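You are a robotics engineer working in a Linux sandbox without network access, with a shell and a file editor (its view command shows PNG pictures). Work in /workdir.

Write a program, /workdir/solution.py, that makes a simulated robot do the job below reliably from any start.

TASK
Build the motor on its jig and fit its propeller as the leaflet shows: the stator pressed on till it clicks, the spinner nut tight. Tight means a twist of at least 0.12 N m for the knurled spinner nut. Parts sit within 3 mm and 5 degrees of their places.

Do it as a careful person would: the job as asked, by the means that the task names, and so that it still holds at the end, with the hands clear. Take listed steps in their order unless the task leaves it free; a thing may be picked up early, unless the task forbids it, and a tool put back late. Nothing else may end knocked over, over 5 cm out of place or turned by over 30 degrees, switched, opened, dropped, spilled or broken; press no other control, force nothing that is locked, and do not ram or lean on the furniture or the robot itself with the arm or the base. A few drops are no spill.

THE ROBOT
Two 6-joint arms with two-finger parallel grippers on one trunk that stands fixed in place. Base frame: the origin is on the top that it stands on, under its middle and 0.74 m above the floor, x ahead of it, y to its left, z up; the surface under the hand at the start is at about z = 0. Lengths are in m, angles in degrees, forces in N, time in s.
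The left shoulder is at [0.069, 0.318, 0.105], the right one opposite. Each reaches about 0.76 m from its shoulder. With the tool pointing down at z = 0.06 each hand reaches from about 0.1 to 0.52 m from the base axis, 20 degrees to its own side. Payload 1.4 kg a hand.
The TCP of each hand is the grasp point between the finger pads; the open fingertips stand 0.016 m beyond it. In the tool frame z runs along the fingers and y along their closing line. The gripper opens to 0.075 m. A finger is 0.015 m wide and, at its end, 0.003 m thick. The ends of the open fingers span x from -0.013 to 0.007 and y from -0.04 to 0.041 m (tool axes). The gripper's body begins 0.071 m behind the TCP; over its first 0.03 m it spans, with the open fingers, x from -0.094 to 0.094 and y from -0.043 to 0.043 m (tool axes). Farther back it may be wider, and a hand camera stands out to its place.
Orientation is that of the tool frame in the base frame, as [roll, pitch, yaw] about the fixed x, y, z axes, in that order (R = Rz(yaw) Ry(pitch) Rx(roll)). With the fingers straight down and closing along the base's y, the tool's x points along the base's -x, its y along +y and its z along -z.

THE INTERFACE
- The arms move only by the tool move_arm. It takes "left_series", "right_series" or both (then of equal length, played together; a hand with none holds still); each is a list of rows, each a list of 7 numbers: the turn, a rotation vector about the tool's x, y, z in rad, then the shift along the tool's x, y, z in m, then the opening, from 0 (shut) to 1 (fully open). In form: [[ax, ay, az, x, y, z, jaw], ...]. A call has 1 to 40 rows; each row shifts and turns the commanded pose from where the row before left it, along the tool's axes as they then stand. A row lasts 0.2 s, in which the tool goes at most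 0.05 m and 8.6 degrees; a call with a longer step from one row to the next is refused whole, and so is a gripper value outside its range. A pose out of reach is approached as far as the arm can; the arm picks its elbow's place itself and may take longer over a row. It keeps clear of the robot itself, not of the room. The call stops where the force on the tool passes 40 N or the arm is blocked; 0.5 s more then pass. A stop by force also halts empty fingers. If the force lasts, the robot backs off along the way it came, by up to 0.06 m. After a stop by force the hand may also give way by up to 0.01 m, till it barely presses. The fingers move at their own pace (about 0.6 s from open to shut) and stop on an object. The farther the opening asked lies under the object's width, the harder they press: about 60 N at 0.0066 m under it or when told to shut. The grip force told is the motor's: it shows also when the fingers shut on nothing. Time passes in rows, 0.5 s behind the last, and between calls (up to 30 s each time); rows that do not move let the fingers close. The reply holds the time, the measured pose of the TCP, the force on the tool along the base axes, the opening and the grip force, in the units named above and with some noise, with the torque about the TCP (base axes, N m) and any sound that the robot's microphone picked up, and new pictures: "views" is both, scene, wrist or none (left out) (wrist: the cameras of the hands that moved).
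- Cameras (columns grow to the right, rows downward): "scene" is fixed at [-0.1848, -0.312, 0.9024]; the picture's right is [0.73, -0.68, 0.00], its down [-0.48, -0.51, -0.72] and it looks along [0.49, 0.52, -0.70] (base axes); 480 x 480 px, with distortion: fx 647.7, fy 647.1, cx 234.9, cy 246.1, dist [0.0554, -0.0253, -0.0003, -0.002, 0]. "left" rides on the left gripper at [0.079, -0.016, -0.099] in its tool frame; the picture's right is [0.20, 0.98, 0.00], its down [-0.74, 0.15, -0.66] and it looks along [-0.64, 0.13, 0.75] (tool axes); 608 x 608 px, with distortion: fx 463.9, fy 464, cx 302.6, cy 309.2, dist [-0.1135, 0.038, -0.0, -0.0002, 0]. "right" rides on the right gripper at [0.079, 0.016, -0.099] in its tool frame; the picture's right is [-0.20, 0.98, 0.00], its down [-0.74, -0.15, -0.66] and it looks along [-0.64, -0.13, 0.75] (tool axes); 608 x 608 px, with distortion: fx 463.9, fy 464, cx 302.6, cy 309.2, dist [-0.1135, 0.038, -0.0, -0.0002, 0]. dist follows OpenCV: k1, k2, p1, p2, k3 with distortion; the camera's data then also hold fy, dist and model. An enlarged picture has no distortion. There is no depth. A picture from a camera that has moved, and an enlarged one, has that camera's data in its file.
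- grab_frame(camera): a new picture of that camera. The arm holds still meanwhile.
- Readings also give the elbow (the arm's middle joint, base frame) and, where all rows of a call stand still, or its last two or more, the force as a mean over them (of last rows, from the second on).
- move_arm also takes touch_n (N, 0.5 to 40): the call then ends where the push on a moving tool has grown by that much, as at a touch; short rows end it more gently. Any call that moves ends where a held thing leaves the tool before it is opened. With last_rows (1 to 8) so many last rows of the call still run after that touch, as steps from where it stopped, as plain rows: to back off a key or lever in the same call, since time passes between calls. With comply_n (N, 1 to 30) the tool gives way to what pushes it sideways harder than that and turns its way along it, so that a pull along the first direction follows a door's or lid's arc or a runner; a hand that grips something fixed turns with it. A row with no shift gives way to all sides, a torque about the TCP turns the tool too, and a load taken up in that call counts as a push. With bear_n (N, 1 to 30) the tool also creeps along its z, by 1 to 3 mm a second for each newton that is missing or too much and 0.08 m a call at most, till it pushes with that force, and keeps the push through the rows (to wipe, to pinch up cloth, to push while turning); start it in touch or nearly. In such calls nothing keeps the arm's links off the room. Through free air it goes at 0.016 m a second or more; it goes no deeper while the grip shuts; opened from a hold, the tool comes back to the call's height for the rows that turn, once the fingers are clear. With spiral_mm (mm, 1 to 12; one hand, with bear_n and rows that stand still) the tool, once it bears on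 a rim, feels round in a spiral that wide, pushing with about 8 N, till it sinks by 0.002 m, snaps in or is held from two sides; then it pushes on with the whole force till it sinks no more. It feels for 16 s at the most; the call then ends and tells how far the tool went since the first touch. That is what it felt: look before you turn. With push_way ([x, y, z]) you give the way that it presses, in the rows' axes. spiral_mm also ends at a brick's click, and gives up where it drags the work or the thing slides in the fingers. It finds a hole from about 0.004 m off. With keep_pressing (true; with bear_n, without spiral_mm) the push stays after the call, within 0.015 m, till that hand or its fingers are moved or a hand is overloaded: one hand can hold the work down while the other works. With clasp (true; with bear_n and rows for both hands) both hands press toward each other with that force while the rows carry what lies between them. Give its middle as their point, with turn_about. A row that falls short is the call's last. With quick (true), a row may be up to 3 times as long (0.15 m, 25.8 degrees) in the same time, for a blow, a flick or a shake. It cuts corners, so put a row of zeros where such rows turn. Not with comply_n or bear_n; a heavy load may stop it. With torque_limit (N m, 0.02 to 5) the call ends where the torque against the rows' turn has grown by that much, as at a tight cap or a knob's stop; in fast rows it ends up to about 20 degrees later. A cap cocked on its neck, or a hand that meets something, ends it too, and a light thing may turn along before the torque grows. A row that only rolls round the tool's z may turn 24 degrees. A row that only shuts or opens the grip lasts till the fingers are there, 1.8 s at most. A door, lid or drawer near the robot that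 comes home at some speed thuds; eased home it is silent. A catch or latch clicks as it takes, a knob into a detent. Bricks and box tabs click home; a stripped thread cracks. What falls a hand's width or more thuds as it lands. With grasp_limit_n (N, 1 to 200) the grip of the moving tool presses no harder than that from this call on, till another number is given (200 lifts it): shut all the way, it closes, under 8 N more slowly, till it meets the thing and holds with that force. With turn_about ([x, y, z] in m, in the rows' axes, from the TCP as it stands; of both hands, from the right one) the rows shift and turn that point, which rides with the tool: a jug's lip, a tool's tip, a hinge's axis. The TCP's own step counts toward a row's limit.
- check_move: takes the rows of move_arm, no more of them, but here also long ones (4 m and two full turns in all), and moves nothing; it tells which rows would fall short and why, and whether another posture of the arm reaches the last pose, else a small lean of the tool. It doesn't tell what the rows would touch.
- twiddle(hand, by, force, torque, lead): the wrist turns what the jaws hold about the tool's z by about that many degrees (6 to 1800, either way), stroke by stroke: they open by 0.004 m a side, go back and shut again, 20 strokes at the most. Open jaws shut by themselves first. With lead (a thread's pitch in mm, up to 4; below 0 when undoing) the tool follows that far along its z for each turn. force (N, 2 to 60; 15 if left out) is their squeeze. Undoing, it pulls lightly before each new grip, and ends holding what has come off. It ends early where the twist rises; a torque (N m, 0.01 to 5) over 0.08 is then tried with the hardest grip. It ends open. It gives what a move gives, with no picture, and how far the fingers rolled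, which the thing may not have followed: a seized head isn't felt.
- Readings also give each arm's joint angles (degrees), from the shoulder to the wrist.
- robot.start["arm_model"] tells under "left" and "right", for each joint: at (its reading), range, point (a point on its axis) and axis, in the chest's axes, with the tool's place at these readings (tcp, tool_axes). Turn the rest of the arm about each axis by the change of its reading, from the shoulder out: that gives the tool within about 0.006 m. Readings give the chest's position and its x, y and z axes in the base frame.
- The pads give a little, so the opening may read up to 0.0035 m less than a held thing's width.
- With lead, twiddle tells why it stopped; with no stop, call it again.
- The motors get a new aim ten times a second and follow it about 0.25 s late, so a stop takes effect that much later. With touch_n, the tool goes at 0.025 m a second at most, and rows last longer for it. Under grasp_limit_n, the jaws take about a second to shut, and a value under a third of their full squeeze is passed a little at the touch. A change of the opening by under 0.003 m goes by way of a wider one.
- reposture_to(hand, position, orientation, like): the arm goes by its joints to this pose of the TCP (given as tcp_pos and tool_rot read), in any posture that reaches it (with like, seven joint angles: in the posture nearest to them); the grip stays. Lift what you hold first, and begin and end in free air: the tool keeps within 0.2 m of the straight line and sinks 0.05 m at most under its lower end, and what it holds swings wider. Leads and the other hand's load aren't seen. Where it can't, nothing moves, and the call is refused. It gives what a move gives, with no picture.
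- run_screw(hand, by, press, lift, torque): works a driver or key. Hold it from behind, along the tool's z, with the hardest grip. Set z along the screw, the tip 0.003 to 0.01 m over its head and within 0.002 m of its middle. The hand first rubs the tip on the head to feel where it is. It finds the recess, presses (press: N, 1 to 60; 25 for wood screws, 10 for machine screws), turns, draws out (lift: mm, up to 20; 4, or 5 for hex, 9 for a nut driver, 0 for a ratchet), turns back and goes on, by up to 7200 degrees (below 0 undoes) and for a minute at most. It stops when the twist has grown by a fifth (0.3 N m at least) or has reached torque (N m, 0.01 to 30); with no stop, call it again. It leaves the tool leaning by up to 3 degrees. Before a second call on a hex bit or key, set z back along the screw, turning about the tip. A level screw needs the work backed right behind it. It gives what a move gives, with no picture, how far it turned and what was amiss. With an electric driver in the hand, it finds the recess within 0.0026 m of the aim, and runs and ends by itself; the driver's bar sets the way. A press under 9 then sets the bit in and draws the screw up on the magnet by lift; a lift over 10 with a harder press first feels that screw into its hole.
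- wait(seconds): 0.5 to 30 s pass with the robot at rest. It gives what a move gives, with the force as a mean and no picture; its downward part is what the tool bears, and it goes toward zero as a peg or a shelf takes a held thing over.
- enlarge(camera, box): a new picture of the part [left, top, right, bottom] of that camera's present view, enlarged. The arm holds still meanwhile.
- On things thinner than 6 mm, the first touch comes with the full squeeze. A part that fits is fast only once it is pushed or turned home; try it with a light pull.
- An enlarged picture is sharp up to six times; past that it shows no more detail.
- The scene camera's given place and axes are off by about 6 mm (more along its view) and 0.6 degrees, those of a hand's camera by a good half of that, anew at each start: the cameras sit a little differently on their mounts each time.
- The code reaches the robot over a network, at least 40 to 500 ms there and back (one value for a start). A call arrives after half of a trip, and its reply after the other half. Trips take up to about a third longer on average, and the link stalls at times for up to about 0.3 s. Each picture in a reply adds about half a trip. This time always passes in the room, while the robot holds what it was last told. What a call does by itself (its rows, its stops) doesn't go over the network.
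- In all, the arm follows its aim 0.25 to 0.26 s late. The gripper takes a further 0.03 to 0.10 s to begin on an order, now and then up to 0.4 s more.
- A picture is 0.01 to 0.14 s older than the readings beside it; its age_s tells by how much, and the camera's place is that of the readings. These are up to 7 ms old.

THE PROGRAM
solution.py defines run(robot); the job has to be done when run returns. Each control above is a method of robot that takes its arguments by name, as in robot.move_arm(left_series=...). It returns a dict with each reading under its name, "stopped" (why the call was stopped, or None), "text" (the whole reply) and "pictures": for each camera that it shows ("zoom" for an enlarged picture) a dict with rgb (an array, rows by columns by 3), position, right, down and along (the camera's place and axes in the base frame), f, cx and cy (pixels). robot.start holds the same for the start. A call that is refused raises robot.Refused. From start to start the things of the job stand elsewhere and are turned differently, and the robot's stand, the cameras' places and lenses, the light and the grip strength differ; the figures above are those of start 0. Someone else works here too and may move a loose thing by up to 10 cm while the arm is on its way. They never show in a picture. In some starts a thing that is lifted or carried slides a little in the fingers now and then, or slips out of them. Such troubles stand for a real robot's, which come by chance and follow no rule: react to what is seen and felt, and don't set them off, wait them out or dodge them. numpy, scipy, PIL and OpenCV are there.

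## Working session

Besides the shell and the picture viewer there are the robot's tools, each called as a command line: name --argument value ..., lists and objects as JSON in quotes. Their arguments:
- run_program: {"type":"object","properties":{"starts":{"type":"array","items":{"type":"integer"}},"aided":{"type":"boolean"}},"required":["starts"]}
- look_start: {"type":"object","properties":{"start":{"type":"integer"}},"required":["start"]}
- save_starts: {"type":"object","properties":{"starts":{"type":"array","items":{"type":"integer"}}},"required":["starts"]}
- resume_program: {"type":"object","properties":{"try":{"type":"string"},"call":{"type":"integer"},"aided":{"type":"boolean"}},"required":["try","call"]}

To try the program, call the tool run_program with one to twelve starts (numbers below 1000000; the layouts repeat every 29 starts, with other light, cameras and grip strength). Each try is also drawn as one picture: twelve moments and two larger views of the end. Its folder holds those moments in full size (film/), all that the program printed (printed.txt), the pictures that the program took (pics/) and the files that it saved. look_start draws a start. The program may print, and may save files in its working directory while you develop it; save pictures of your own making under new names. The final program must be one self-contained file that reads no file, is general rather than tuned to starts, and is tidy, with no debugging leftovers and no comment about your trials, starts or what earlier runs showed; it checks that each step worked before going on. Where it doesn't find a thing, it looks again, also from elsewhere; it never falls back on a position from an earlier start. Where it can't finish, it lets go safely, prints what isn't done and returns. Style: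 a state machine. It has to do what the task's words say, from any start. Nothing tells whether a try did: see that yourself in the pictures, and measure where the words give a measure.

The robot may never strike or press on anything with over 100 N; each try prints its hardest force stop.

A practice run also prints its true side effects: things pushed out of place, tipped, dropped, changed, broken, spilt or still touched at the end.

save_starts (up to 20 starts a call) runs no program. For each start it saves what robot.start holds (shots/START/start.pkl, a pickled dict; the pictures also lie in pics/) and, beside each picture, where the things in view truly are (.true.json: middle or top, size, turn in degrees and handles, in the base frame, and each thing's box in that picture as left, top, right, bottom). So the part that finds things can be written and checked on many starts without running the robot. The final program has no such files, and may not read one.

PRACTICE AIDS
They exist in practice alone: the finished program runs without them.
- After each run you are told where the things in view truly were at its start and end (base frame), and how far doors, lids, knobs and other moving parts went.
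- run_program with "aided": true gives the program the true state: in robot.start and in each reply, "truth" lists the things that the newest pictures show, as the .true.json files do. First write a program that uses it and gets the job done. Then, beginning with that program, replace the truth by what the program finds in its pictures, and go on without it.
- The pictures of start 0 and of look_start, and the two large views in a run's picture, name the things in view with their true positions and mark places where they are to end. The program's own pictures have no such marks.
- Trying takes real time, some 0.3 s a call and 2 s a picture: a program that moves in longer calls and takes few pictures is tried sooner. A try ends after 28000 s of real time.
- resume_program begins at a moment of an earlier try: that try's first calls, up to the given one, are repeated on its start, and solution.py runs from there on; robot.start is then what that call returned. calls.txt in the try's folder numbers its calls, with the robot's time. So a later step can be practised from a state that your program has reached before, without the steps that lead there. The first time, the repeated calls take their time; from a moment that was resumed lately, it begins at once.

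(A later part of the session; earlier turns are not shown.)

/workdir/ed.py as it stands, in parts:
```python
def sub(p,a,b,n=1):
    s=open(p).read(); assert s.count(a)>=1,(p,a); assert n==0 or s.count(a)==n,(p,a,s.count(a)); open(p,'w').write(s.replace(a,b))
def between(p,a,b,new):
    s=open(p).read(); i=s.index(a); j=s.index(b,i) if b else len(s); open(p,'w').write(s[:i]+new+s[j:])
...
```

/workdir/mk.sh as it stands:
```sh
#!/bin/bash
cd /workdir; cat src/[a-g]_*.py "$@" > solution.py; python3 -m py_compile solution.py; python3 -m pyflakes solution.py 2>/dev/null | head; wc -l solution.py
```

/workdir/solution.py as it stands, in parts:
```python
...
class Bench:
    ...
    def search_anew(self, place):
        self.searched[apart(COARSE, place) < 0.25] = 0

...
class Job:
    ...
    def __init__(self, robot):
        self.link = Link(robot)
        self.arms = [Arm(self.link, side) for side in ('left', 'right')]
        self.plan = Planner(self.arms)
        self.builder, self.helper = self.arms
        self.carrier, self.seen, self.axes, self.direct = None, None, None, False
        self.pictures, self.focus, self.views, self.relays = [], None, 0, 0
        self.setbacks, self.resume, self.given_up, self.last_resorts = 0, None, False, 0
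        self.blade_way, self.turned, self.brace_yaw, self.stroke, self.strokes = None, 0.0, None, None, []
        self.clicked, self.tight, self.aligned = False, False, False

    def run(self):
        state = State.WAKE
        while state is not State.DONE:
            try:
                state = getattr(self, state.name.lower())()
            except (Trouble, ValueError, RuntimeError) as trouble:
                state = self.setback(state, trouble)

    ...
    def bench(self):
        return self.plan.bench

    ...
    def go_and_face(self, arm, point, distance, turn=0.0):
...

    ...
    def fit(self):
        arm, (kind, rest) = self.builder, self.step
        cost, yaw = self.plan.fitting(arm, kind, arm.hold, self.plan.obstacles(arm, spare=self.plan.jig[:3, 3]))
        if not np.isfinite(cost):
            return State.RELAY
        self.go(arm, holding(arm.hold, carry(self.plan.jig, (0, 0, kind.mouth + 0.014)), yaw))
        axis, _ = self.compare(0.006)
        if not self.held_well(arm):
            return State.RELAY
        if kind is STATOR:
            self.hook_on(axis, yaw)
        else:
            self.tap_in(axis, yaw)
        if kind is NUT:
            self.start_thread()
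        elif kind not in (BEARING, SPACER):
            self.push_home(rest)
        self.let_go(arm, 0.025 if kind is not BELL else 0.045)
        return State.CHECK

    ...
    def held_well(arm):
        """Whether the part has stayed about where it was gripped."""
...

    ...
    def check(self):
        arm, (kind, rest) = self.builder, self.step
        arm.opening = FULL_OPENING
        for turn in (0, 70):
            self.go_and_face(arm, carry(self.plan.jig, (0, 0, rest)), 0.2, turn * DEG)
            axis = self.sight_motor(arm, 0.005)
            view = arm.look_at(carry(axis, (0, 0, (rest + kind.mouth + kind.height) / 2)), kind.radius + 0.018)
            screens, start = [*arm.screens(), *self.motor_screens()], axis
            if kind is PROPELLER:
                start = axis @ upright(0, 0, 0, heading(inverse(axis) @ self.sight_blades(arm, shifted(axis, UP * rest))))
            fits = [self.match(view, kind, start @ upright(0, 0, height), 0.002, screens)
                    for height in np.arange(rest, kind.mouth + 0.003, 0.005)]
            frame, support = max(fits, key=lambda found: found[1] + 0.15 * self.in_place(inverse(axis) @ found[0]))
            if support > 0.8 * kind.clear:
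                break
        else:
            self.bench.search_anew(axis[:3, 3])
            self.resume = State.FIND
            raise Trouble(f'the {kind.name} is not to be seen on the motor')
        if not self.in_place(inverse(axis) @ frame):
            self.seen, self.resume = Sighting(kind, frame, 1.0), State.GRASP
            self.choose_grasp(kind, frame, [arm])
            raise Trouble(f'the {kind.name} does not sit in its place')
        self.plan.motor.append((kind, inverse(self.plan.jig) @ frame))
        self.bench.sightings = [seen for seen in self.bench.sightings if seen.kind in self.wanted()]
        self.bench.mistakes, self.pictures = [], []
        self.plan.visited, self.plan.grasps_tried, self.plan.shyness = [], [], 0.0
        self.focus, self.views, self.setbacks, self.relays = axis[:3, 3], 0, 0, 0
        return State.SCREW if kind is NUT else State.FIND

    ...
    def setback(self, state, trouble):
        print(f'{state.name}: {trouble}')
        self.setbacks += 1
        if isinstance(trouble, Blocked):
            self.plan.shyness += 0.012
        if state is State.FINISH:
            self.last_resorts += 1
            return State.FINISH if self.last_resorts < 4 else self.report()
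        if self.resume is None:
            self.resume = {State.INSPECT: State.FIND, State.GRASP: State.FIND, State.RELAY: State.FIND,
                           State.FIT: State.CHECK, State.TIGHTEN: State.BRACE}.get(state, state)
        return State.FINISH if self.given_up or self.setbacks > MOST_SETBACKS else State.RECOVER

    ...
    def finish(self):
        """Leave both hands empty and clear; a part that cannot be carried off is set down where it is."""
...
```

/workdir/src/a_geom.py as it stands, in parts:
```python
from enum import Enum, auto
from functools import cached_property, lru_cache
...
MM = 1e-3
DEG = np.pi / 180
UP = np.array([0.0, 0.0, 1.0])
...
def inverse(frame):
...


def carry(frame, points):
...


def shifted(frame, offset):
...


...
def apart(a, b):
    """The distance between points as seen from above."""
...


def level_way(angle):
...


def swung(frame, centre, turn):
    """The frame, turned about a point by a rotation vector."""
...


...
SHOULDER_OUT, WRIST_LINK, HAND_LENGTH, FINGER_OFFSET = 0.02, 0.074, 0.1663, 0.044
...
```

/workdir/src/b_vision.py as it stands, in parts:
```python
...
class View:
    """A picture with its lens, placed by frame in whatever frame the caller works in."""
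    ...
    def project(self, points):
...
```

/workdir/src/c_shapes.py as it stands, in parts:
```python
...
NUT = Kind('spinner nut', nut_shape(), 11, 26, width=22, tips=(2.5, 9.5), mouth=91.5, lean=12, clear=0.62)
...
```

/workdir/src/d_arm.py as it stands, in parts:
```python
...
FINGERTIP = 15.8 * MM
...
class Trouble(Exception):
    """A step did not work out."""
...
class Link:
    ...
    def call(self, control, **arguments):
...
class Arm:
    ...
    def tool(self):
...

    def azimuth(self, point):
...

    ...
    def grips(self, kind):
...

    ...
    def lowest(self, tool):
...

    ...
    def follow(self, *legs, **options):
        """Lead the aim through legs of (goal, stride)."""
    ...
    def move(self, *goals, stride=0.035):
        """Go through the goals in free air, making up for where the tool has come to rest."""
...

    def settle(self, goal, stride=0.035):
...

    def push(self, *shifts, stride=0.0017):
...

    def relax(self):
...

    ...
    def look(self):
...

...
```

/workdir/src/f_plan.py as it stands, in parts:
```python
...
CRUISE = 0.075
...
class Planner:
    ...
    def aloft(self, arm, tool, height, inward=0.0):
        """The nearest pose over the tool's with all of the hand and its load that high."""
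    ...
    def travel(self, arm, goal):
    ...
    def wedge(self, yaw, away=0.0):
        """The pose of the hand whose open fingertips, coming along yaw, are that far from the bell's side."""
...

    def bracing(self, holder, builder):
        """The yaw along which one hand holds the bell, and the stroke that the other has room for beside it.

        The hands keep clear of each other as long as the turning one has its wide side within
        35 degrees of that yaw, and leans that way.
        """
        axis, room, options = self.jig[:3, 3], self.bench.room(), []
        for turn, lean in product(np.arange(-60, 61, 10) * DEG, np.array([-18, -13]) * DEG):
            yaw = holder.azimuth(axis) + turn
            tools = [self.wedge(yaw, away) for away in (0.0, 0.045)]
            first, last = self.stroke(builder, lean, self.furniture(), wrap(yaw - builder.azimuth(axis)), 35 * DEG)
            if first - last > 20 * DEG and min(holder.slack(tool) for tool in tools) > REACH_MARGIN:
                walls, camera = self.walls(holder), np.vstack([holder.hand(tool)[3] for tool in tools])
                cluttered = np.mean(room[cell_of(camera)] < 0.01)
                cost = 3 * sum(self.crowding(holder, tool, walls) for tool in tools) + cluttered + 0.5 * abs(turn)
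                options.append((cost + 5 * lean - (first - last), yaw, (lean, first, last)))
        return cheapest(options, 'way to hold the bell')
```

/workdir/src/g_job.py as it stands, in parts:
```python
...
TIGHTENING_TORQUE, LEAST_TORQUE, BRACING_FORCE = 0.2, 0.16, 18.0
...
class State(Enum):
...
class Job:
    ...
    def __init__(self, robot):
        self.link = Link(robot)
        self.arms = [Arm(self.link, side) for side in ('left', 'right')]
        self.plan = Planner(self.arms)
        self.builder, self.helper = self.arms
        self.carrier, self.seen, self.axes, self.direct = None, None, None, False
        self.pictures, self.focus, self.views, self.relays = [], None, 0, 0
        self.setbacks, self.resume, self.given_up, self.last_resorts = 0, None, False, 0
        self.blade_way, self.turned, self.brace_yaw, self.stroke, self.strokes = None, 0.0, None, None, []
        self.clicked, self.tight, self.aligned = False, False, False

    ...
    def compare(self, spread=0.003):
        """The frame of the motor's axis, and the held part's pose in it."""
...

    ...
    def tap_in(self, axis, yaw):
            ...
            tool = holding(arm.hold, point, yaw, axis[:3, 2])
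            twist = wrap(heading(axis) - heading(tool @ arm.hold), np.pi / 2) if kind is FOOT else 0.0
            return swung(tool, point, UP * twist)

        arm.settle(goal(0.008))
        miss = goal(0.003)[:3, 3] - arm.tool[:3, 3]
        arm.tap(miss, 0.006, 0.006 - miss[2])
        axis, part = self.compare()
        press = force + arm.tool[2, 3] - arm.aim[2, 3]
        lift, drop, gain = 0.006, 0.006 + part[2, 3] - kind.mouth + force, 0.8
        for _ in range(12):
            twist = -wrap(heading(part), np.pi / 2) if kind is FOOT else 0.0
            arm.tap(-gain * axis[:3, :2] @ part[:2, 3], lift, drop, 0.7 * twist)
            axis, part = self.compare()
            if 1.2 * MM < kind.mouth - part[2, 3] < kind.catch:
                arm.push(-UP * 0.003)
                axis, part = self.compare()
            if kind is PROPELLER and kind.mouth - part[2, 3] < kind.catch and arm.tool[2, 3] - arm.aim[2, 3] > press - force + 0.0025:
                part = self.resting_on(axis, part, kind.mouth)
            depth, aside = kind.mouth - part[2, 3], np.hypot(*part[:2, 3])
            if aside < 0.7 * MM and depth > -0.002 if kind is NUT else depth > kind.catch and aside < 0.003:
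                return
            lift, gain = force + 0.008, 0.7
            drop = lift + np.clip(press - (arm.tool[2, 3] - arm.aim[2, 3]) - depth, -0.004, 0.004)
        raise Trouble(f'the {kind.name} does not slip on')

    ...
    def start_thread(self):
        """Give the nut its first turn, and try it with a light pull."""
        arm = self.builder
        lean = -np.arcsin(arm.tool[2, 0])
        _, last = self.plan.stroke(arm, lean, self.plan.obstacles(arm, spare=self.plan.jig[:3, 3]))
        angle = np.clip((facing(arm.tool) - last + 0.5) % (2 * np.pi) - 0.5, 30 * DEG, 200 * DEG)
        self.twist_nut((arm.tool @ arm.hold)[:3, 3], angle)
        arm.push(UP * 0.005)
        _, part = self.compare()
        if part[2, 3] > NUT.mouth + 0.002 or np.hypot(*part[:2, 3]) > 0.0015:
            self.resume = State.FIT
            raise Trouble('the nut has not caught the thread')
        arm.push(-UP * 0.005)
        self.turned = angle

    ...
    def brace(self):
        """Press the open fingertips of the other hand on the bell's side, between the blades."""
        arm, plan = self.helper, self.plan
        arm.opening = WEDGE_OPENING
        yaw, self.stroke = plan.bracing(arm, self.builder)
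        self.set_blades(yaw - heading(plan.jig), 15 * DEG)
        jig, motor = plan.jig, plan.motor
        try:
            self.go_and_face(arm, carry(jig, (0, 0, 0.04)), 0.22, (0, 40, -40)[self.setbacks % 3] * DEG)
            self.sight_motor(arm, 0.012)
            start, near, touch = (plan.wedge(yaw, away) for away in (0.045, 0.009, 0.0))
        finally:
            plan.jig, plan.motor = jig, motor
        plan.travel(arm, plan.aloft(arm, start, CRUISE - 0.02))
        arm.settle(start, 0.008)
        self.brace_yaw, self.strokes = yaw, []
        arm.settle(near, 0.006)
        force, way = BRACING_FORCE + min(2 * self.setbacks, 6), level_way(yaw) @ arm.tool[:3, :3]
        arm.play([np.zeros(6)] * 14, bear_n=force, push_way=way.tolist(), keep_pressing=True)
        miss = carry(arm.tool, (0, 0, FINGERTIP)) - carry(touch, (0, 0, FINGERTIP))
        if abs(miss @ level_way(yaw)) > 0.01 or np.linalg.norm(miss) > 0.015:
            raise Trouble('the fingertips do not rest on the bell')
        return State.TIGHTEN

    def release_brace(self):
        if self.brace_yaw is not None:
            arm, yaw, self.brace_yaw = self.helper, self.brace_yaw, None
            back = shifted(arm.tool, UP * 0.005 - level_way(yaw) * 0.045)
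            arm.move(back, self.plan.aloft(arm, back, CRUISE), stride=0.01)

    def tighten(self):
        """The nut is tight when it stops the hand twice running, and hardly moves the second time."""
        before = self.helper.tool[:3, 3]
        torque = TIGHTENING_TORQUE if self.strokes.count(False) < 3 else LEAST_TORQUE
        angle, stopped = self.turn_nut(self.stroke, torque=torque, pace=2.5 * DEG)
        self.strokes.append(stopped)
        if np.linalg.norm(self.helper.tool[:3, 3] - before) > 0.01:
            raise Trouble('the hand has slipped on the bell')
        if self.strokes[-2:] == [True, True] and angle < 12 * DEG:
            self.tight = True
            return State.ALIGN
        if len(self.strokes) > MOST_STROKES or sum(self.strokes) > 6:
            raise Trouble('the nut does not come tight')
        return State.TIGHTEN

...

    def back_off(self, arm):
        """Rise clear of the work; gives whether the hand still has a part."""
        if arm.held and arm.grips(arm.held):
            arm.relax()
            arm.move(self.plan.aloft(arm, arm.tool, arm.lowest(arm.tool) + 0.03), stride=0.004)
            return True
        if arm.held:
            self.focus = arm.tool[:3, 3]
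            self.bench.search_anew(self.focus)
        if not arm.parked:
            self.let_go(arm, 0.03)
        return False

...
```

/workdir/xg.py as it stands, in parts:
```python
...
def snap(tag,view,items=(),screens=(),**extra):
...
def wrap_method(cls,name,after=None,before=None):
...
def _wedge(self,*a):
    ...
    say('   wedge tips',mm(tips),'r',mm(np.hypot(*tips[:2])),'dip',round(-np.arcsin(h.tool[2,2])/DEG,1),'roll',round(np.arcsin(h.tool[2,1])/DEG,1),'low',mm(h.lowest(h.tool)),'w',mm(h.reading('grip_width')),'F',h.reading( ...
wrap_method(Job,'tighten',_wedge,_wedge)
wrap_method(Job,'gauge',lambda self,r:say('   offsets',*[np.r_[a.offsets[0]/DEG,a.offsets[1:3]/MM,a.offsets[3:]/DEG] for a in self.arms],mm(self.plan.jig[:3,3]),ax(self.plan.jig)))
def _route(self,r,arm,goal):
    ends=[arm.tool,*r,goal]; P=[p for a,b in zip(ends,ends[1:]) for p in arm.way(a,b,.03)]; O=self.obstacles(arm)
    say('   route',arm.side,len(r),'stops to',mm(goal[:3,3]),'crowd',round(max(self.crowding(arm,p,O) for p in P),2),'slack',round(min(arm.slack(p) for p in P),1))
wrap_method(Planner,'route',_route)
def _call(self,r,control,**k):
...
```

```bash
cd /workdir && grep -E "REL spinner|== FIT spinner|TROUBLE|reply|closed" runs/028_start31/out.txt | tail -32 | cut -c1-200; for s in 32 35 36 38 39; do echo == $s; grep -E "REL spinner" runs/028_start$s/out.txt | cut -c1-170; done; sed -n 60,147p src/a_geom.py
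```

```text
 316.2    closed [-0.2 -1.  20.2] w 17.4 55.7
 356.6    closed [-1.2 -1.  17.9] w 17.3 56.0
 369.4    closed [ 0.1 -1.9 19.9] w 17.5 56.1
 410.5    closed [ 1.2  0.3 18.7] w 17.7 56.3
 449.9    closed [-0.2  1.2 18.7] w 17.6 56.3
 483.9    closed [-0.9  1.1 22.1] w 44.2 56.1
 523.0    reply right heard: snap F [-0.3  0.2  4.2] T [0.18, -0.03, -0.01] roll 2.9
 543.2    closed [ 1.6 -0.3 34.2] w 52.6 55.7
 593.0    closed [ 0.1  0.4 18.7] w 20.7 55.9
 641.4    closed [ 0.8 -0.1 17.8] w 20.6 56.0
 686.0    closed [ 0.1  1.2 18. ] w 19.7 56.4
 724.9    closed [ 1.6 -0.9 23. ] w 20.2 56.3
 726.2 == FIT spinner nut
 731.3 REL spinner nut [  0.3  -1.7 106. ] [-0.3  0.7] yaw 25.7 hold [ 1.9 -0.  22.6] [-3.9  0.5] lag [-0.6 -0.9  0.5] F [-1.4, -1.8, -1.6]
 736.4 REL spinner nut [-2.5 -0.6 94.2] [ 0.  -1.9] yaw 25.7 hold [ 2.1  0.  21.8] [-1.4  1.2] lag [-2.1 -0.4 -6.1] F [1.1, 2.4, 0.8]
 740.9 REL spinner nut [-0.1 -0.8 93.4] [-0.1 -2.8] yaw 25.7 hold [ 2.3  0.1 21.4] [-1.  1.] lag [-2.6  1.4  0.4] F [2.9, 2.5, 6.0]
 745.2 REL spinner nut [-0.1 -0.8 93.5] [-0.1 -2.7] yaw 25.6 hold [ 2.3  0.1 21.4] [-1.  1.] lag [-2.4  0.5  0.8] F [2.1, 2.2, 5.6]
 749.4 REL spinner nut [-0.1 -0.8 93.5] [ 0.1 -2.7] yaw 25.6 hold [ 2.4  0.1 21.3] [-1.  1.] lag [-2.6  0.6  1. ] F [2.4, 2.5, 5.1]
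 753.7 REL spinner nut [-0.1 -0.8 93.5] [ 0.3 -2.7] yaw 25.4 hold [ 2.3  0.1 21.3] [-1.   0.9] lag [-2.3 -0.   0.8] F [3.0, 3.7, 7.3]
 758.0 REL spinner nut [-0.1 -0.8 93.5] [ 0.5 -2.5] yaw 25.4 hold [ 2.3  0.1 21.3] [-1.  1.] lag [-2.3 -0.5  0.8] F [3.2, 2.8, 5.1]
 762.4 REL spinner nut [-0.1 -0.8 93.5] [ 0.6 -2.3] yaw 25.3 hold [ 2.3  0.1 21.4] [-1.  1.] lag [-3.5  0.4  1.2] F [0.8, -0.4, 4.0]
 766.7 REL spinner nut [-0.1 -0.8 93.5] [ 0.7 -2.2] yaw 25.3 hold [ 2.3  0.1 21.3] [-1.1  1. ] lag [-2.7 -0.6  0.9] F [2.8, 2.3, 5.8]
 771.0 REL spinner nut [-0.1 -0.8 93.6] [ 0.9 -2. ] yaw 25.2 hold [ 2.4  0.1 21.3] [-1.1  1. ] lag [-3.3 -0.4  0.9] F [1.7, 1.0, 5.1]
 775.3 REL spinner nut [-0.1 -0.8 93.5] [ 0.9 -1.8] yaw 25.2 hold [ 2.4  0.1 21.3] [-1.1  1. ] lag [-3.6 -0.4  1.1] F [2.3, 1.2, 5.1]
 779.7 REL spinner nut [-0.1 -0.7 93.5] [ 0.9 -1.6] yaw 25.2 hold [ 2.3  0.1 21.4] [-1.2  1. ] lag [-3.4 -1.1  0.9] F [2.4, 2.4, 4.9]
 784.0 REL spinner nut [-0.1 -0.7 93.5] [ 1.  -1.3] yaw 25.2 hold [ 2.4  0.1 21.4] [-1.2  1.1] lag [-3.1 -1.2  0.8] F [2.8, 1.8, 6.0]
 788.3 REL spinner nut [-0.1 -0.7 93.5] [ 1.  -1.1] yaw 25.2 hold [ 2.4  0.1 21.3] [-1.3  1.1] lag [-2.7 -2.   1. ] F [3.1, 2.5, 4.5]
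 788.3 !! TROUBLE FIT the spinner nut does not slip on 
 795.4    reply right heard: pop F [ 8.8 -3.5 10.8] T [-0.1, -0.59, 0.07] roll -19.1
 797.1    reply right heard: snap | stopped in row 4 (right hand): the held thing left the tool; the commanded pose is now the measured one F [ 1.   0.1 -0.3] T [-0.01, 0.02, -0.03] roll -15.6
 797.1 !! TROUBLE RELAY the right arm was stopped: stopped in row 4 (right hand): the held thing left the tool; the commanded pose is now the measured one 
 957.8 !! TROUBLE FIND the spinner nut is not to be found 
== 32
 559.6 REL spinner nut [ -0.5  -0.  107.2] [-1.  -0.9] yaw 19.9 hold [-0.9  0.2 22.4] [ 1.4 -1.3] lag [-1.9 -0.5  0.5] F [-2.8, 0.6, -1.2]
 566.2 REL spinner nut [ 0.5  1.7 94.7] [ 0.3 -0.1] yaw 19.6 hold [-0.8  0.2 22.4] [ 1.5 -1.3] lag [ 0.5  1.1 -0.3] F [-0.3, 1.1, 1.6]
 571.4 REL spinner nut [-0.2 -0.2 92.4] [-0.1 -0.1] yaw 19.7 hold [-0.9  0.2 22.4] [ 1.5 -1.4] lag [0.7 1.3 5.6] F [1.7, 0.7, 7.5]
 581.6 REL spinner nut [ 0.  -0.3 90.7] [0.1 0.2] yaw 44.7 hold [-1.6  0.4 23.6] [ 1.4 -1.3] lag [-0.8  0.7 -4.6] F [0.2, -0.9, -1.7]
== 35
 758.5 REL spinner nut [  1.   -0.7 103.5] [0.  1.4] yaw 24.5 hold [ 0.1 -0.1 22.1] [0.1 0.1] lag [ 0.3 -0.1 -0.8] F [-1.5, -1.5, -0.2]
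 764.8 REL spinner nut [ 0.8  0.2 96.9] [-0.3  0.2] yaw 24.8 hold [ 0.1 -0.1 22.1] [0.1 0.2] lag [0.2 0.2 0.8] F [0.9, 1.0, -0.1]
 770.2 REL spinner nut [ 0.1  0.2 91.2] [-0.4 -0. ] yaw 24.8 hold [ 0.1 -0.1 22.1] [0.1 0.2] lag [ 0.5 -0.4  5.4] F [-0.6, 0.5, 2.6]
 780.2 REL spinner nut [-0.1 -0.3 91.5] [-0.5  0.2] yaw -38.9 hold [ 0.3 -0.  21.6] [0.9 0.1] lag [-1.  -1.1 -4.3] F [0.3, -0.2, -2.1]
== 36
 747.0 REL spinner nut [ -0.8  -1.5 107.1] [ 0.5 -0. ] yaw 35.8 hold [ 2.2  0.1 23.4] [-6.3 -0.7] lag [-0.6  0.4  1.8] F [0.8, -1.4, 0.4]
 753.3 REL spinner nut [ 1.6  2.5 98. ] [-0.2 -0.4] yaw 36.0 hold [ 2.5  0.  22.8] [-6.2 -0.6] lag [2.1 2.  1. ] F [2.1, -2.2, 1.8]
 759.0 REL spinner nut [-0.6 -0.1 92.8] [-0.7 -0.3] yaw 36.2 hold [ 2.5  0.  22.8] [-6.1 -0.6] lag [1.8 2.1 6.9] F [4.3, -0.9, 4.6]
 769.0 REL spinner nut [ 0.3  0.4 92.2] [0.4 1. ] yaw -28.3 hold [ 2.3  0.1 23.1] [-6.2 -0.7] lag [-0.7  0.8 -2.1] F [-2.0, 1.5, -2.3]
== 38
 652.5 REL spinner nut [  1.2   2.  104.1] [0.3 0.3] yaw -25.0 hold [-0.1 -0.  20.4] [ 2. -0.] lag [-1.8  1.   0.8] F [-2.4, 2.1, -2.5]
 659.2 REL spinner nut [-0.3 -0.3 95. ] [-0.1  0.1] yaw -24.7 hold [-0.1 -0.1 20.3] [2.1 0.1] lag [ 0.  -1.9 -0.3] F [0.5, -0.7, 0.4]
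 664.5 REL spinner nut [-0.2 -0.  92.2] [-0.2  0. ] yaw -24.7 hold [-0.1 -0.  20.3] [ 2.1 -0. ] lag [-0.  -2.   5.1] F [3.4, -0.7, 5.9]
 674.8 REL spinner nut [ 0.1  0.3 92. ] [-0.4  0.3] yaw 0.6 hold [-0.1 -0.1 20.1] [ 2.5 -0.3] lag [-0.7  0.4 -2.8] F [-1.1, 1.5, -3.6]
== 39
 972.2 REL spinner nut [  3.1   0.7 105.5] [-1.   1.5] yaw -1.1 hold [-0.6 -0.3 24. ] [1.4 1.4] lag [1.1 0.3 0.8] F [-1.2, -2.8, -1.5]
 978.5 REL spinner nut [-1.   2.2 95.7] [0.2 0.1] yaw -0.9 hold [-0.7 -0.3 24.1] [1.3 1.3] lag [0.7 0.5 0.5] F [1.9, 1.7, 0.5]
 983.6 REL spinner nut [ 0.   0.2 91.3] [-0.1 -0.1] yaw -0.7 hold [-0.7 -0.3 24.1] [1.3 1.3] lag [0.4 1.6 5.3] F [2.7, 2.0, 7.2]
 994.8 REL spinner nut [-0.   0.3 92. ] [-0.6  1.3] yaw -15.2 hold [-0.2 -0.2 23. ] [2.4 1.3] lag [-0.6 -0.4 -2.2] F [-2.1, 0.7, -3.1]
    return (angle + period / 2) % period - period / 2


def heading(frame):
    return np.arctan2(frame[1, 0], frame[0, 0])


def tilt_of(frame):
    return np.arccos(np.clip(frame[2, 2], -1, 1))


def apart(a, b):
    """The distance between points as seen from above."""
    return np.linalg.norm(a[..., :2] - b[..., :2], axis=-1)


def level_way(angle):
    return np.array([np.cos(angle), np.sin(angle), 0.0])


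def swung(frame, centre, turn):
    """The frame, turned about a point by a rotation vector."""
    return pose(centre, spin(turn)) @ shifted(frame, -centre)


def distance_to_line(points, start, end):
    along = np.clip((points - start) @ (end - start) / ((end - start) @ (end - start)), 0, 1)
    return np.linalg.norm(points - start - along[:, None] * (end - start), axis=1)


def fingers_down(yaw, lean=0.0):
    """Tool axes with the camera facing along yaw and the fingers leaning that way."""
    return spin(UP * yaw) @ spin((0, -lean, 0)) @ np.diag([-1.0, 1.0, -1.0])


# ---------------------------------------------------------------- kinematics

UPPER_ARM, FOREARM, FOREARM_BEND = 0.264, 0.25224, 13.76 * DEG
SHOULDER_OUT, WRIST_LINK, HAND_LENGTH, FINGER_OFFSET = 0.02, 0.074, 0.1663, 0.044
JOINT_LOW = np.array([-148, -88, 2, -88, -88, -118]) * DEG
JOINT_HIGH = np.array([148, 118, 150, 88, 88, 118]) * DEG


def to_polar(base, tool):
    """Azimuth, radius and height of the wrist about the arm's base; pitch, swing and roll."""
    x, z = tool[:3, 0], tool[:3, 2]
    wrist = tool[:3, 3] - FINGER_OFFSET * x - HAND_LENGTH * z - base
    azimuth = np.arctan2(wrist[1], wrist[0])
    out = np.array([np.cos(azimuth), np.sin(azimuth), 0.0])
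    swing = np.arcsin(np.clip(z[1] * out[0] - z[0] * out[1], -1, 1))
    pitch = np.arctan2(z @ out, z[2]) % (2 * np.pi)
    rest = np.cos(pitch) * out - np.sin(pitch) * UP
    roll = np.arctan2(np.linalg.det([z, rest, x]), x @ rest)
    return np.array([azimuth, np.hypot(wrist[0], wrist[1]), wrist[2], pitch, swing, roll])


def from_polar(base, polar):
    azimuth, radius, height, pitch, swing, roll = polar
    axes = spin(UP * azimuth) @ spin((0, pitch, 0)) @ spin((-swing, 0, 0)) @ spin(UP * roll)
    wrist = base + (radius * np.cos(azimuth), radius * np.sin(azimuth), height)
    return pose(wrist + FINGER_OFFSET * axes[:, 0] + HAND_LENGTH * axes[:, 2], axes)


def polar_joints(polar):
    """Joint angles of a polar pose, and how much farther the arm could stretch."""
    azimuth, radius, height, pitch, swing, roll = polar
    out = radius - SHOULDER_OUT - WRIST_LINK * np.sin(pitch)
    up = height - WRIST_LINK * np.cos(pitch)
    span = np.hypot(out, up)
    bend = np.arccos(np.clip((span ** 2 - UPPER_ARM ** 2 - FOREARM ** 2) / (2 * UPPER_ARM * FOREARM), -1, 1))
    shoulder = np.arctan2(out, up) - np.arctan2(FOREARM * np.sin(bend), UPPER_ARM + FOREARM * np.cos(bend))
    elbow = bend + FOREARM_BEND
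    return np.array([azimuth, shoulder, elbow, pitch - shoulder - elbow, swing, roll]), UPPER_ARM + FOREARM - span


def joints_polar(joints):
    azimuth, shoulder, elbow, wrist, swing, roll = joints
    forearm, pitch = shoulder + elbow - FOREARM_BEND, shoulder + elbow + wrist
    radius = SHOULDER_OUT + UPPER_ARM * np.sin(shoulder) + FOREARM * np.sin(forearm) + WRIST_LINK * np.sin(pitch)
    height = UPPER_ARM * np.cos(shoulder) + FOREARM * np.cos(forearm) + WRIST_LINK * np.cos(pitch)
    return np.array([azimuth, radius, height, pitch, swing, roll])


def polar_slack(polar):
    """Room to the nearest limit, counted in degrees or in millimetres of stretch."""
    joints, stretch = polar_joints(polar + (0, 0, 0.012, 0, 0, 0))
    return min(np.min(joints - JOINT_LOW) / DEG, np.min(JOINT_HIGH - joints) / DEG, stretch / MM)
```

```bash
cd /workdir && sed -n 292,306p runs/028_start39/out.txt | cut -c1-170; echo ...; sed -n 366,392p runs/028_start39/out.txt | cut -c1-170; echo; sed -n 183,212p runs/028_start38/out.txt | cut -c1-190; sed -n 44,54p runs/028_start35/out.txt | cut -c1-250
```

```text
 542.4    #138 stator [ 328.1 -150.3   60.3] tilt [-0.1 -0.7] yaw 9.7 sup 0.39 moved [-2.2 -0.8 -0.6]
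 542.4 == FIND rotor bell
 542.4 == INSPECT rotor bell
 542.4    grasp by right direct True roll 0 lean 0 strip 
 542.4    route right 0 stops to [ 161.2 -153.7  135.8] crowd 0.0 slack 5.6
 547.2    #139 about right [ 54. -11.   0. 112.  80.  88.   2.] leaflet True prop[ 397 -422]0.59 nut[ 168 -501]0.52 wash[371  12]0.83 bell[ 169 -140]0.74
 547.2    #140 rotor bell [ 169.2 -140.     0.6] tilt [ 0.1 -0.2] yaw 57.2 sup 0.82 moved [-0.   0.2  0.1]
 547.2    grasp by right direct True roll 0 lean 0 strip 
 547.2 == GRASP rotor bell
 547.2    route right 0 stops to [ 169.2 -140.1   87.1] crowd 0.0 slack 11.3
 550.9    #141 rotor bell [ 167.3 -140.2    1.2] tilt [ 0.2 -0.1] yaw 30.6 sup 0.02 moved [-1.9 -0.1  0.6]
 550.9    #142 rotor bell [ 171.  -123.2    8.7] tilt [ 0.2 -0.4] yaw 63.3 sup 0.05 moved [ 1.8 16.9  8.1]
 550.9 !! TROUBLE GRASP the rotor bell is not to be seen where it should be 
 550.9 == RECOVER rotor bell
 555.7 == FIND rotor bell
...
 657.4    grasp by right direct True roll 0 lean 0 strip 
 657.4    route right 0 stops to [191.2 -48.2 129.9] crowd 0.0 slack 3.7
 665.2    #163 about right [54.  8.  0. 95. 78. 88. 58.] leaflet True prop[ 397 -422]0.59 nut[ 168 -501]0.52 wash[371  12]0.83
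 665.2    #164 rotor bell [210.3 -53.1  -2.8] tilt [5.3 8.4] yaw -0.1 sup 0.31 moved [ 4.9 -4.9  4.3]
 665.2    #165 rotor bell [210.1 -54.1  -1.1] tilt [ 4.7 10.3] yaw -0.6 sup 0.48 moved [ 4.7 -5.9  5.9]
 665.2    grasp by right direct True roll -50 lean 0 strip 
 665.2 == GRASP rotor bell
 665.2    route right 0 stops to [211.5 -51.1  85.4] crowd 0.0 slack 12.1
 670.1    #166 rotor bell [208.9 -55.6   1.4] tilt [ 4.1 12.9] yaw -1.5 sup 0.83 moved [-1.2 -1.5  2.5]
 672.7    #167 rotor bell [208.3 -54.9   1.5] tilt [ 3.9 12.8] yaw -1.4 sup 0.73 moved [-0.7  0.7  0.1]
 678.4    #168 rotor bell [209.3 -55.4   1.5] tilt [ 3.9 12.8] yaw -1.6 sup 0.72 moved [ 1.  -0.6  0.1]
 681.2    closed [-0.5 -4.9 29.5] w 53.4 56.9
 682.7    #169 rotor bell [206.8 -56.1   9.3] tilt [ 6.7 14.6] yaw -2.5 sup 0.2 moved [ 0.3 -2.4 -0.7]
 682.7    #170 rotor bell [202.1 -58.5  14.5] tilt [ 4.3 10.8] yaw -7.6 sup 0.32 moved [-4.4 -4.9  4.5]
 682.7    #171 rotor bell [214.3 -56.   20.5] tilt [-39.2   5.4] yaw 21.5 sup 0.24 moved [-5.4 -4.5  4.1]
 682.7    #172 rotor bell [214.8 -58.3  10. ] tilt [-27.    9.7] yaw -25.4 sup 0.23 moved [-1.8 -6.3 -3.4]
 682.7    #173 rotor bell [206.4 -56.9  17.5] tilt [-16.7   8.5] yaw -1.2 sup 0.26 moved [-6.8 -4.3  6. ]
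 682.7    #174 rotor bell [209.5 -58.    9.7] tilt [-2.8 10.5] yaw -7.9 sup 0.29 moved [-0.3 -4.9 -0.6]
 682.7    #175 rotor bell [202.8 -59.   15.9] tilt [12.7 15.5] yaw 11.0 sup 0.29 moved [-0.4 -4.9  5.6]
 682.7    #176 rotor bell [196.2 -60.4  13.2] tilt [25.5 17.1] yaw -30.9 sup 0.26 moved [-3.5 -5.7  1.9]
 682.7    #177 rotor bell [197.3 -60.6  12.5] tilt [34.8 17.8] yaw -5.2 sup 0.23 moved [ 1.1 -5.4 -0.8]
 682.7    #178 rotor bell [192.7 -60.   21.2] tilt [44.1 19.2] yaw -32.6 sup 0.27 moved [-0.4 -4.4  5.1]
 682.7 !! TROUBLE GRASP the rotor bell is not to be seen between the fingers 
 682.7 == RECOVER rotor bell
 689.5 == RELAY rotor bell
 689.5    route right 2 stops to [145.3  15.1 103.6] crowd 0.0 slack 7.7
 696.3    #179 rotor bell [142.6  17.5  73.4] tilt [-0.4  0.4] yaw 53.2 sup 0.24 moved [ 3.  -2.1 -1.2]

 301.2    #86 stator [303.3 616.5   1.8] tilt [ 0.9 -1.4] yaw 12.3 sup 0.87 moved [ 0.3 -0.8  1. ]
 301.2    grasp by left direct True roll 0 lean 0 strip 
 301.2 == GRASP stator
 301.2    route left 0 stops to [303.3 616.4  47.8] crowd 0.0 slack 5.7
 304.9    #87 stator [304.7 614.1   2.6] tilt [ 1.1 -1.4] yaw 11.7 sup 0.9 moved [ 1.4 -2.4  0.8]
 307.4    #88 stator [304.6 614.1   2.8] tilt [ 1.1 -1.5] yaw 11.8 sup 0.92 moved [-0.   0.1  0.1]
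 316.7    #89 stator [305.2 614.4   2.7] tilt [ 1.  -1.6] yaw 11.7 sup 0.91 moved [ 0.5  0.2 -0.1]
 319.9    closed [-0.5 -0.  19.1] w 43.4 58.8
 321.4    #90 stator [303.2 611.1  13.5] tilt [ 1.6 -0.8] yaw 11.5 sup 0.91 moved [-0.7 -0.6  0.1]
 321.4 == FIT stator
 321.4    route left 4 stops to [237.1 197.5  95.8] crowd 0.02 slack 7.1
 324.0    reply left stopped in row 7 (left hand): the held thing left the tool; the commanded pose is now the measured one F [-1.2 -2.1 -0.5] T [-0.02, 0.04, -0.03] roll 1.6
 324.0 !! TROUBLE FIT the left arm was stopped: stopped in row 7 (left hand): the held thing left the tool; the commanded pose is now the measured one 
 324.0 == RECOVER stator
 327.8 == CHECK stator
 327.8    route left 0 stops to [232.  200.4 136.4] crowd 0.0 slack 4.0
 332.8    #91 jig with the foot [235.7 198.4   0.6] tilt [-0.1 -0.2] yaw -1.5 sup 0.67 moved [-1.3  0.5  0.2]
 332.8    #92 stator [237.6 197.5  45.2] tilt [ 0.  -0.2] yaw -16.2 sup 0.27 moved [ 2.  -0.7 -1.4]
 332.8    #93 stator [237.  197.8  51.6] tilt [ 0.2 -0.1] yaw -1.5 sup 0.22 moved [ 1.4 -0.3 -0. ]
 332.8    #94 stator [233.2 198.7  55.8] tilt [ 0.2 -0. ] yaw -0.6 sup 0.19 moved [-2.4  0.5 -0.7]
 332.8    #95 stator [235.8 198.3  61.6] tilt [-1.   1.2] yaw 6.8 sup 0.2 moved [0.3 0.2 0. ]
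 332.8    route left 0 stops to [230.9 195.5 136.7] crowd 0.0 slack 3.4
 337.8    #96 jig with the foot [235.3 198.3  -0. ] tilt [ 0.  -0.3] yaw -1.6 sup 0.67 moved [-0.4 -0.1 -0.6]
 337.8    #97 stator [236.8 199.4  44.7] tilt [-0.1 -0.7] yaw -1.5 sup 0.25 moved [ 1.5  1.3 -1.3]
 337.8    #98 stator [234.4 195.4  49.7] tilt [-0.1  0.3] yaw 5.7 sup 0.21 moved [-0.8 -2.7 -1.3]
 337.8    #99 stator [235.6 196.5  55.4] tilt [ 0.4 -0.4] yaw -1.9 sup 0.18 moved [ 0.3 -1.5 -0.6]
 337.8    #100 stator [236.2 195.2  61. ] tilt [ 0.5 -0.1] yaw -1.7 sup 0.18 moved [ 0.9 -2.8 -0. ]
 337.8 !! TROUBLE CHECK the stator is not to be seen on the motor 
 337.8 == RECOVER stator
 342.6 == FIND stator
  95.5    route left 0 stops to [297.8 392.  282.8] crowd 0.0 slack 2.9
 105.4    route right 0 stops to [ 73.4  86.7 120.3] crowd 0.0 slack 3.6
 111.3    #16 about right [87. 27.  0. 70. 74. 87. -8.] leaflet True stat[135 -26]0.75 wash[325  60]0.82 nut[  90 -214]0.36 bell[ 253 -237]0.72 prop[ 340 -371]0.67 nut[ 348 -216]0.76 bear[310 222]0.66 bear[312 118]0.75 spac[311 170]0.73 foot[ 15 123]
 111.3    #17 motor foot [ 15.  121.8   7.4] tilt [ 0.4 -1.3] yaw 68.8 sup 0.87 moved [ 0.4 -0.9  1.2]
 111.3    grasp by right direct True roll -100 lean 0 strip 
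 111.3 == GRASP motor foot
 111.3    route right 2 stops to [ 15.1 121.5  67.4] crowd 6.31 slack 2.9
 120.6    reply right right hand out of reach, approached as far as the arm can: row 2 (row 2: the arm would meet the robot's body; short by 0.023 m and 3.0 degrees) F [ 1.4 -3.1  2.5] T [0.2, 0.49, 0.35] roll 94.0
 120.6 !! TROUBLE GRASP the right arm has come too near to the robot itself 
 120.6 == RECOVER motor foot
 124.8 == FIND motor foot
```

```bash
cd /workdir && cat ed.py && head -30 src/a_geom.py && cat > p2.py <<'EOF'
exec(open('ed.py').read())
sub(A,"from enum import","from contextlib import suppress\nfrom enum import")
between(G,"        plan.travel(arm, plan.aloft(arm, start, CRUISE - 0.02))","    def tighten(self):",'''        plan.travel(arm, plan.aloft(arm, start, CRUISE - 0.02))
        arm.settle(start, 0.008)
        self.brace_yaw, self.strokes = yaw, []
        arm.settle(near, 0.006)
        self.press_on_bell(level_way(yaw))
        miss = carry(arm.tool, (0, 0, FINGERTIP)) - carry(touch, (0, 0, FINGERTIP))
        if abs(miss @ level_way(yaw)) > 0.015 or np.linalg.norm(miss) > 0.025:
            raise Trouble('the fingertips do not rest on the bell')
        return State.TIGHTEN

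    def press_on_bell(self, way):
        """The push bends the soft wrist down, so the wrist is aimed up as the push grows."""
        arm = self.helper
        arm.push(way * 0.008, stride=0.003)
        stiffened = swung(arm.aim, carry(arm.aim, (-FINGER_OFFSET, 0, -HAND_LENGTH - WRIST_LINK)), np.cross(way, UP) * 5 * DEG)
        arm.follow(*[(stiffened, 0.003)] * 7, bear_n=BRACING_FORCE + min(self.setbacks, 3),
                   push_way=(way @ arm.tool[:3, :3]).tolist(), keep_pressing=True)

    def release_brace(self):
        if self.brace_yaw is not None:
            arm, yaw, self.brace_yaw = self.helper, self.brace_yaw, None
            back = shifted(arm.tool, UP * 0.005 - level_way(yaw) * 0.045)
            with suppress(Trouble):  # the robot ends a move when something leaves the fingers
                arm.move(shifted(back, -UP * 0.01), stride=0.01)
            arm.move(back, self.plan.aloft(arm, back, CRUISE), stride=0.01)

''')
sub(G,"(plan.wedge(yaw, away) for away in (0.045, 0.009, 0.0))","(plan.wedge(yaw, away) for away in (0.045, 0.007, 0.0))")
sub(F,"35 degrees of that yaw","30 degrees of that yaw")
sub(F,"builder.azimuth(axis)), 35 * DEG)","builder.azimuth(axis)), 30 * DEG)")
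EOF
grep -n "^def sub\|^def between" -A8 ed.py | head -5
```

```text
def sub(p,a,b,n=1):
    s=open(p).read(); assert s.count(a)>=1,(p,a); assert n==0 or s.count(a)==n,(p,a,s.count(a)); open(p,'w').write(s.replace(a,b))
def between(p,a,b,new):
    s=open(p).read(); i=s.index(a); j=s.index(b,i) if b else len(s); open(p,'w').write(s[:i]+new+s[j:])
A,B,C,D,E,F,G=['/workdir/src/'+n for n in ('a_geom.py','b_vision.py','c_shapes.py','d_arm.py','e_bench.py','f_plan.py','g_job.py')]
X='/workdir/xg.py'
from enum import Enum, auto
from functools import cached_property, lru_cache
from itertools import product

import cv2
import numpy as np
from scipy.optimize import least_squares
from scipy.spatial import ConvexHull
from scipy.spatial.transform import Rotation

MM = 1e-3
DEG = np.pi / 180
UP = np.array([0.0, 0.0, 1.0])


# ---------------------------------------------------------------- rigid poses

def pose(position=(0, 0, 0), rotation=None):
    out = np.eye(4)
    out[:3, 3] = position
    if rotation is not None:
        out[:3, :3] = rotation
    return out


def spin(vector):
    return cv2.Rodrigues(np.asarray(vector, float))[0]


def spin_vector(rotation):
1:def sub(p,a,b,n=1):
2-    s=open(p).read(); assert s.count(a)>=1,(p,a); assert n==0 or s.count(a)==n,(p,a,s.count(a)); open(p,'w').write(s.replace(a,b))
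3:def between(p,a,b,new):
4-    s=open(p).read(); i=s.index(a); j=s.index(b,i) if b else len(s); open(p,'w').write(s[:i]+new+s[j:])
5-A,B,C,D,E,F,G=['/workdir/src/'+n for n in ('a_geom.py','b_vision.py','c_shapes.py','d_arm.py','e_bench.py','f_plan.py','g_job.py')]
```

```bash
cd /workdir && cat > p2.py <<'EOF'
exec(open('ed.py').read())
sub(A,"from enum import","from contextlib import suppress\nfrom enum import")
between(G,"        plan.travel(arm, plan.aloft(arm, start, CRUISE - 0.02))","    def tighten(self):",'''        plan.travel(arm, plan.aloft(arm, start, CRUISE - 0.02))
        arm.settle(start, 0.008)
        self.way_out, self.strokes = start, []
        arm.settle(near, 0.006)
        self.press_on_bell(level_way(yaw))
        miss = carry(arm.tool, (0, 0, FINGERTIP)) - carry(touch, (0, 0, FINGERTIP))
        if abs(miss @ level_way(yaw)) > 0.015 or np.linalg.norm(miss) > 0.025:
            raise Trouble('the fingertips do not rest on the bell')
        return State.TIGHTEN

    def press_on_bell(self, way):
        """The push bends the soft wrist down, so the wrist is aimed up as the push grows."""
        arm = self.helper
        arm.push(way * 0.008, stride=0.003)
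        raised = shifted(swung(arm.aim, carry(arm.aim, (0, 0, FINGERTIP)), np.cross(way, UP) * 5 * DEG), UP * 0.015)
        arm.follow(*[(raised, 0.003)] * 7, bear_n=BRACING_FORCE + min(self.setbacks, 3),
                   push_way=(way @ arm.tool[:3, :3]).tolist(), keep_pressing=True)

    def release_brace(self):
        if self.way_out is not None:
            arm, back, self.way_out = self.helper, self.way_out, None
            with suppress(Trouble):  # the robot ends a move when something leaves the fingers
                arm.follow((back, 0.008))
            arm.move(back, self.plan.aloft(arm, back, CRUISE), stride=0.01)

''')
sub(G,"(plan.wedge(yaw, away) for away in (0.045, 0.009, 0.0))","(plan.wedge(yaw, away) for away in (0.045, 0.007, 0.0))")
sub(G,"self.turned, self.brace_yaw, self.stroke","self.turned, self.way_out, self.stroke")
sub(F,"35 degrees of that yaw","30 degrees of that yaw")
sub(F,"builder.azimuth(axis)), 35 * DEG)","builder.azimuth(axis)), 30 * DEG)")
# nut
sub(G,"        press = force + arm.tool[2, 3] - arm.aim[2, 3]\n","        press = force + np.clip(arm.tool[2, 3] - arm.aim[2, 3], -0.002, 0.002)\n")
sub(G,'''        for _ in range(12):
            twist = -wrap''','''        for attempt in range(12):
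            twist = -wrap''')
sub(G,'''            if aside < 0.7 * MM and depth > -0.002 if kind is NUT else depth > kind.catch and aside < 0.003:
                return
''','''            if kind is NUT and max(aside - 0.7 * MM, -depth - 2 * MM) < 0.3 * MM * attempt:
                return
            if kind is not NUT and depth > kind.catch and aside < 0.003:
                return
''')
between(G,"        arm.push(UP * 0.005)\n        _, part = self.compare()","        self.turned = angle",'''        pressed = self.compare()[1]
        arm.push(UP * 0.008)
        pulled = self.compare()[1]
        if pulled[2, 3] > pressed[2, 3] + 0.0025 or np.hypot(*pulled[:2, 3]) > 0.0025:
            arm.push(UP * 0.006)
            self.resume = State.FIT
            raise Trouble('the nut has not caught the thread')
        arm.push(-UP * 0.008)
''')
between(G,"    def back_off(self, arm):","        if arm.held:\n            self.focus",'''    def on_motor(self, arm):
        """Whether the held part is so far on that lifting it might take the motor apart."""
        part = inverse(self.plan.jig) @ arm.tool @ arm.hold
        return np.hypot(*part[:2, 3]) < 0.004 and part[2, 3] < arm.held.mouth + (0.0035 if arm.held is NUT else -arm.held.catch)

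    def back_off(self, arm):
        """Rise clear of the work; gives whether the hand still has a part."""
        if arm.held and arm.grips(arm.held) and not self.on_motor(arm):
            arm.relax()
            arm.move(self.plan.aloft(arm, arm.tool, arm.lowest(arm.tool) + 0.03), stride=0.004)
            return True
''')
sub(X,"wrap_method(Job,'tighten',_wedge,_wedge)","""wrap_method(Job,'tighten',_wedge,_wedge)
def _pressed(self,r,way):
    _wedge(self); v=self.helper.look(); snap('wedge',v)
    v=View(self.link.call('grab_frame',camera='scene')['pictures']['scene']); c=np.clip(v.project(carry(self.plan.jig,(0,0,.05))),45,435)
    snap('scene',View(self.link.call('enlarge',camera='scene',box=[int(e) for e in (*(c-45),*(c+45))])['pictures']['zoom']))
wrap_method(Job,'press_on_bell',_pressed,_wedge)""")
EOF
python3 p2.py && grep -n "brace_yaw" src/*.py; sed -n '/def back_off/,/def finish/p' src/g_job.py
```

```text
    def back_off(self, arm):
        """Rise clear of the work; gives whether the hand still has a part."""
        if arm.held and arm.grips(arm.held) and not self.on_motor(arm):
            arm.relax()
            arm.move(self.plan.aloft(arm, arm.tool, arm.lowest(arm.tool) + 0.03), stride=0.004)
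            return True
        if arm.held:
            self.focus = arm.tool[:3, 3]
            self.bench.search_anew(self.focus)
        if not arm.parked:
            self.let_go(arm, 0.03)
        return False

    def recover(self):
        """A part still in the hand is set down and taken anew."""
        self.release_brace()
        for arm in self.arms:
            if self.back_off(arm):
                self.carrier, self.resume = arm, State.FIT if self.resume is State.FIT else State.RELAY
        state, self.resume = self.resume, None
        return state

    def finish(self):
```

```bash
cd /workdir && cat > p3.py <<'EOF'
exec(open('ed.py').read())
between(G,"        self.release_brace()\n        for arm in self.arms:\n            if self.back_off(arm):","    def finish(self):",'''        self.release_brace()
        laden = [arm for arm in self.arms if self.back_off(arm)]
        state, self.resume = self.resume, None
        if laden:
            self.carrier = laden[0]
            return State.FIT if state is State.FIT else State.RELAY
        return State.CHECK if state is State.FIT else state

''')
sub(G,"except (Trouble, ValueError, RuntimeError) as trouble:","except Exception as trouble:")
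sub(G,'''        if self.resume is None:
            self.resume = {''','''        if self.resume is None and state is State.GRASP and apart(self.seen.place, self.plan.jig[:3, 3]) < 0.02:
            self.resume = State.CHECK
        if self.resume is None:
            self.resume = {''')
sub(G,'''            self.bench.search_anew(self.focus)
        self.bench.doubt''','''            self.bench.search_anew(self.focus)
            if self.offered:
                self.views += 1
                return State.CHECK
        self.bench.doubt''')
sub(G,"self.carrier, self.seen, self.axes, self.direct = None, None, None, False","self.carrier, self.seen, self.axes, self.direct, self.offered = None, None, None, False, False")
sub(G,'''        if not self.held_well(arm):
            return State.RELAY
''','''        if not self.held_well(arm):
            return State.RELAY
        self.offered = True
''')
sub(G,"        self.bench.mistakes, self.pictures = [], []\n","        self.bench.mistakes, self.pictures, self.offered = [], [], False\n")
sub(G,'''        for turn in (0, 70):
            self.go_and_face(arm, carry(self.plan.jig, (0, 0, rest))''','''        for turn in ((0, 70), (-35, 35), (-70, 0))[self.setbacks % 3]:
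            self.go_and_face(arm, carry(self.plan.jig, (0, 0, rest))''')
EOF
python3 p3.py && ./mk.sh xg.py && python3 -c "import ast;ast.parse(open('solution.py').read())" && grep -n "sum(covered)" solution.py | cut -c1-50
```

```text
2428 solution.py
1424:                options.append((3 * self.crow
```

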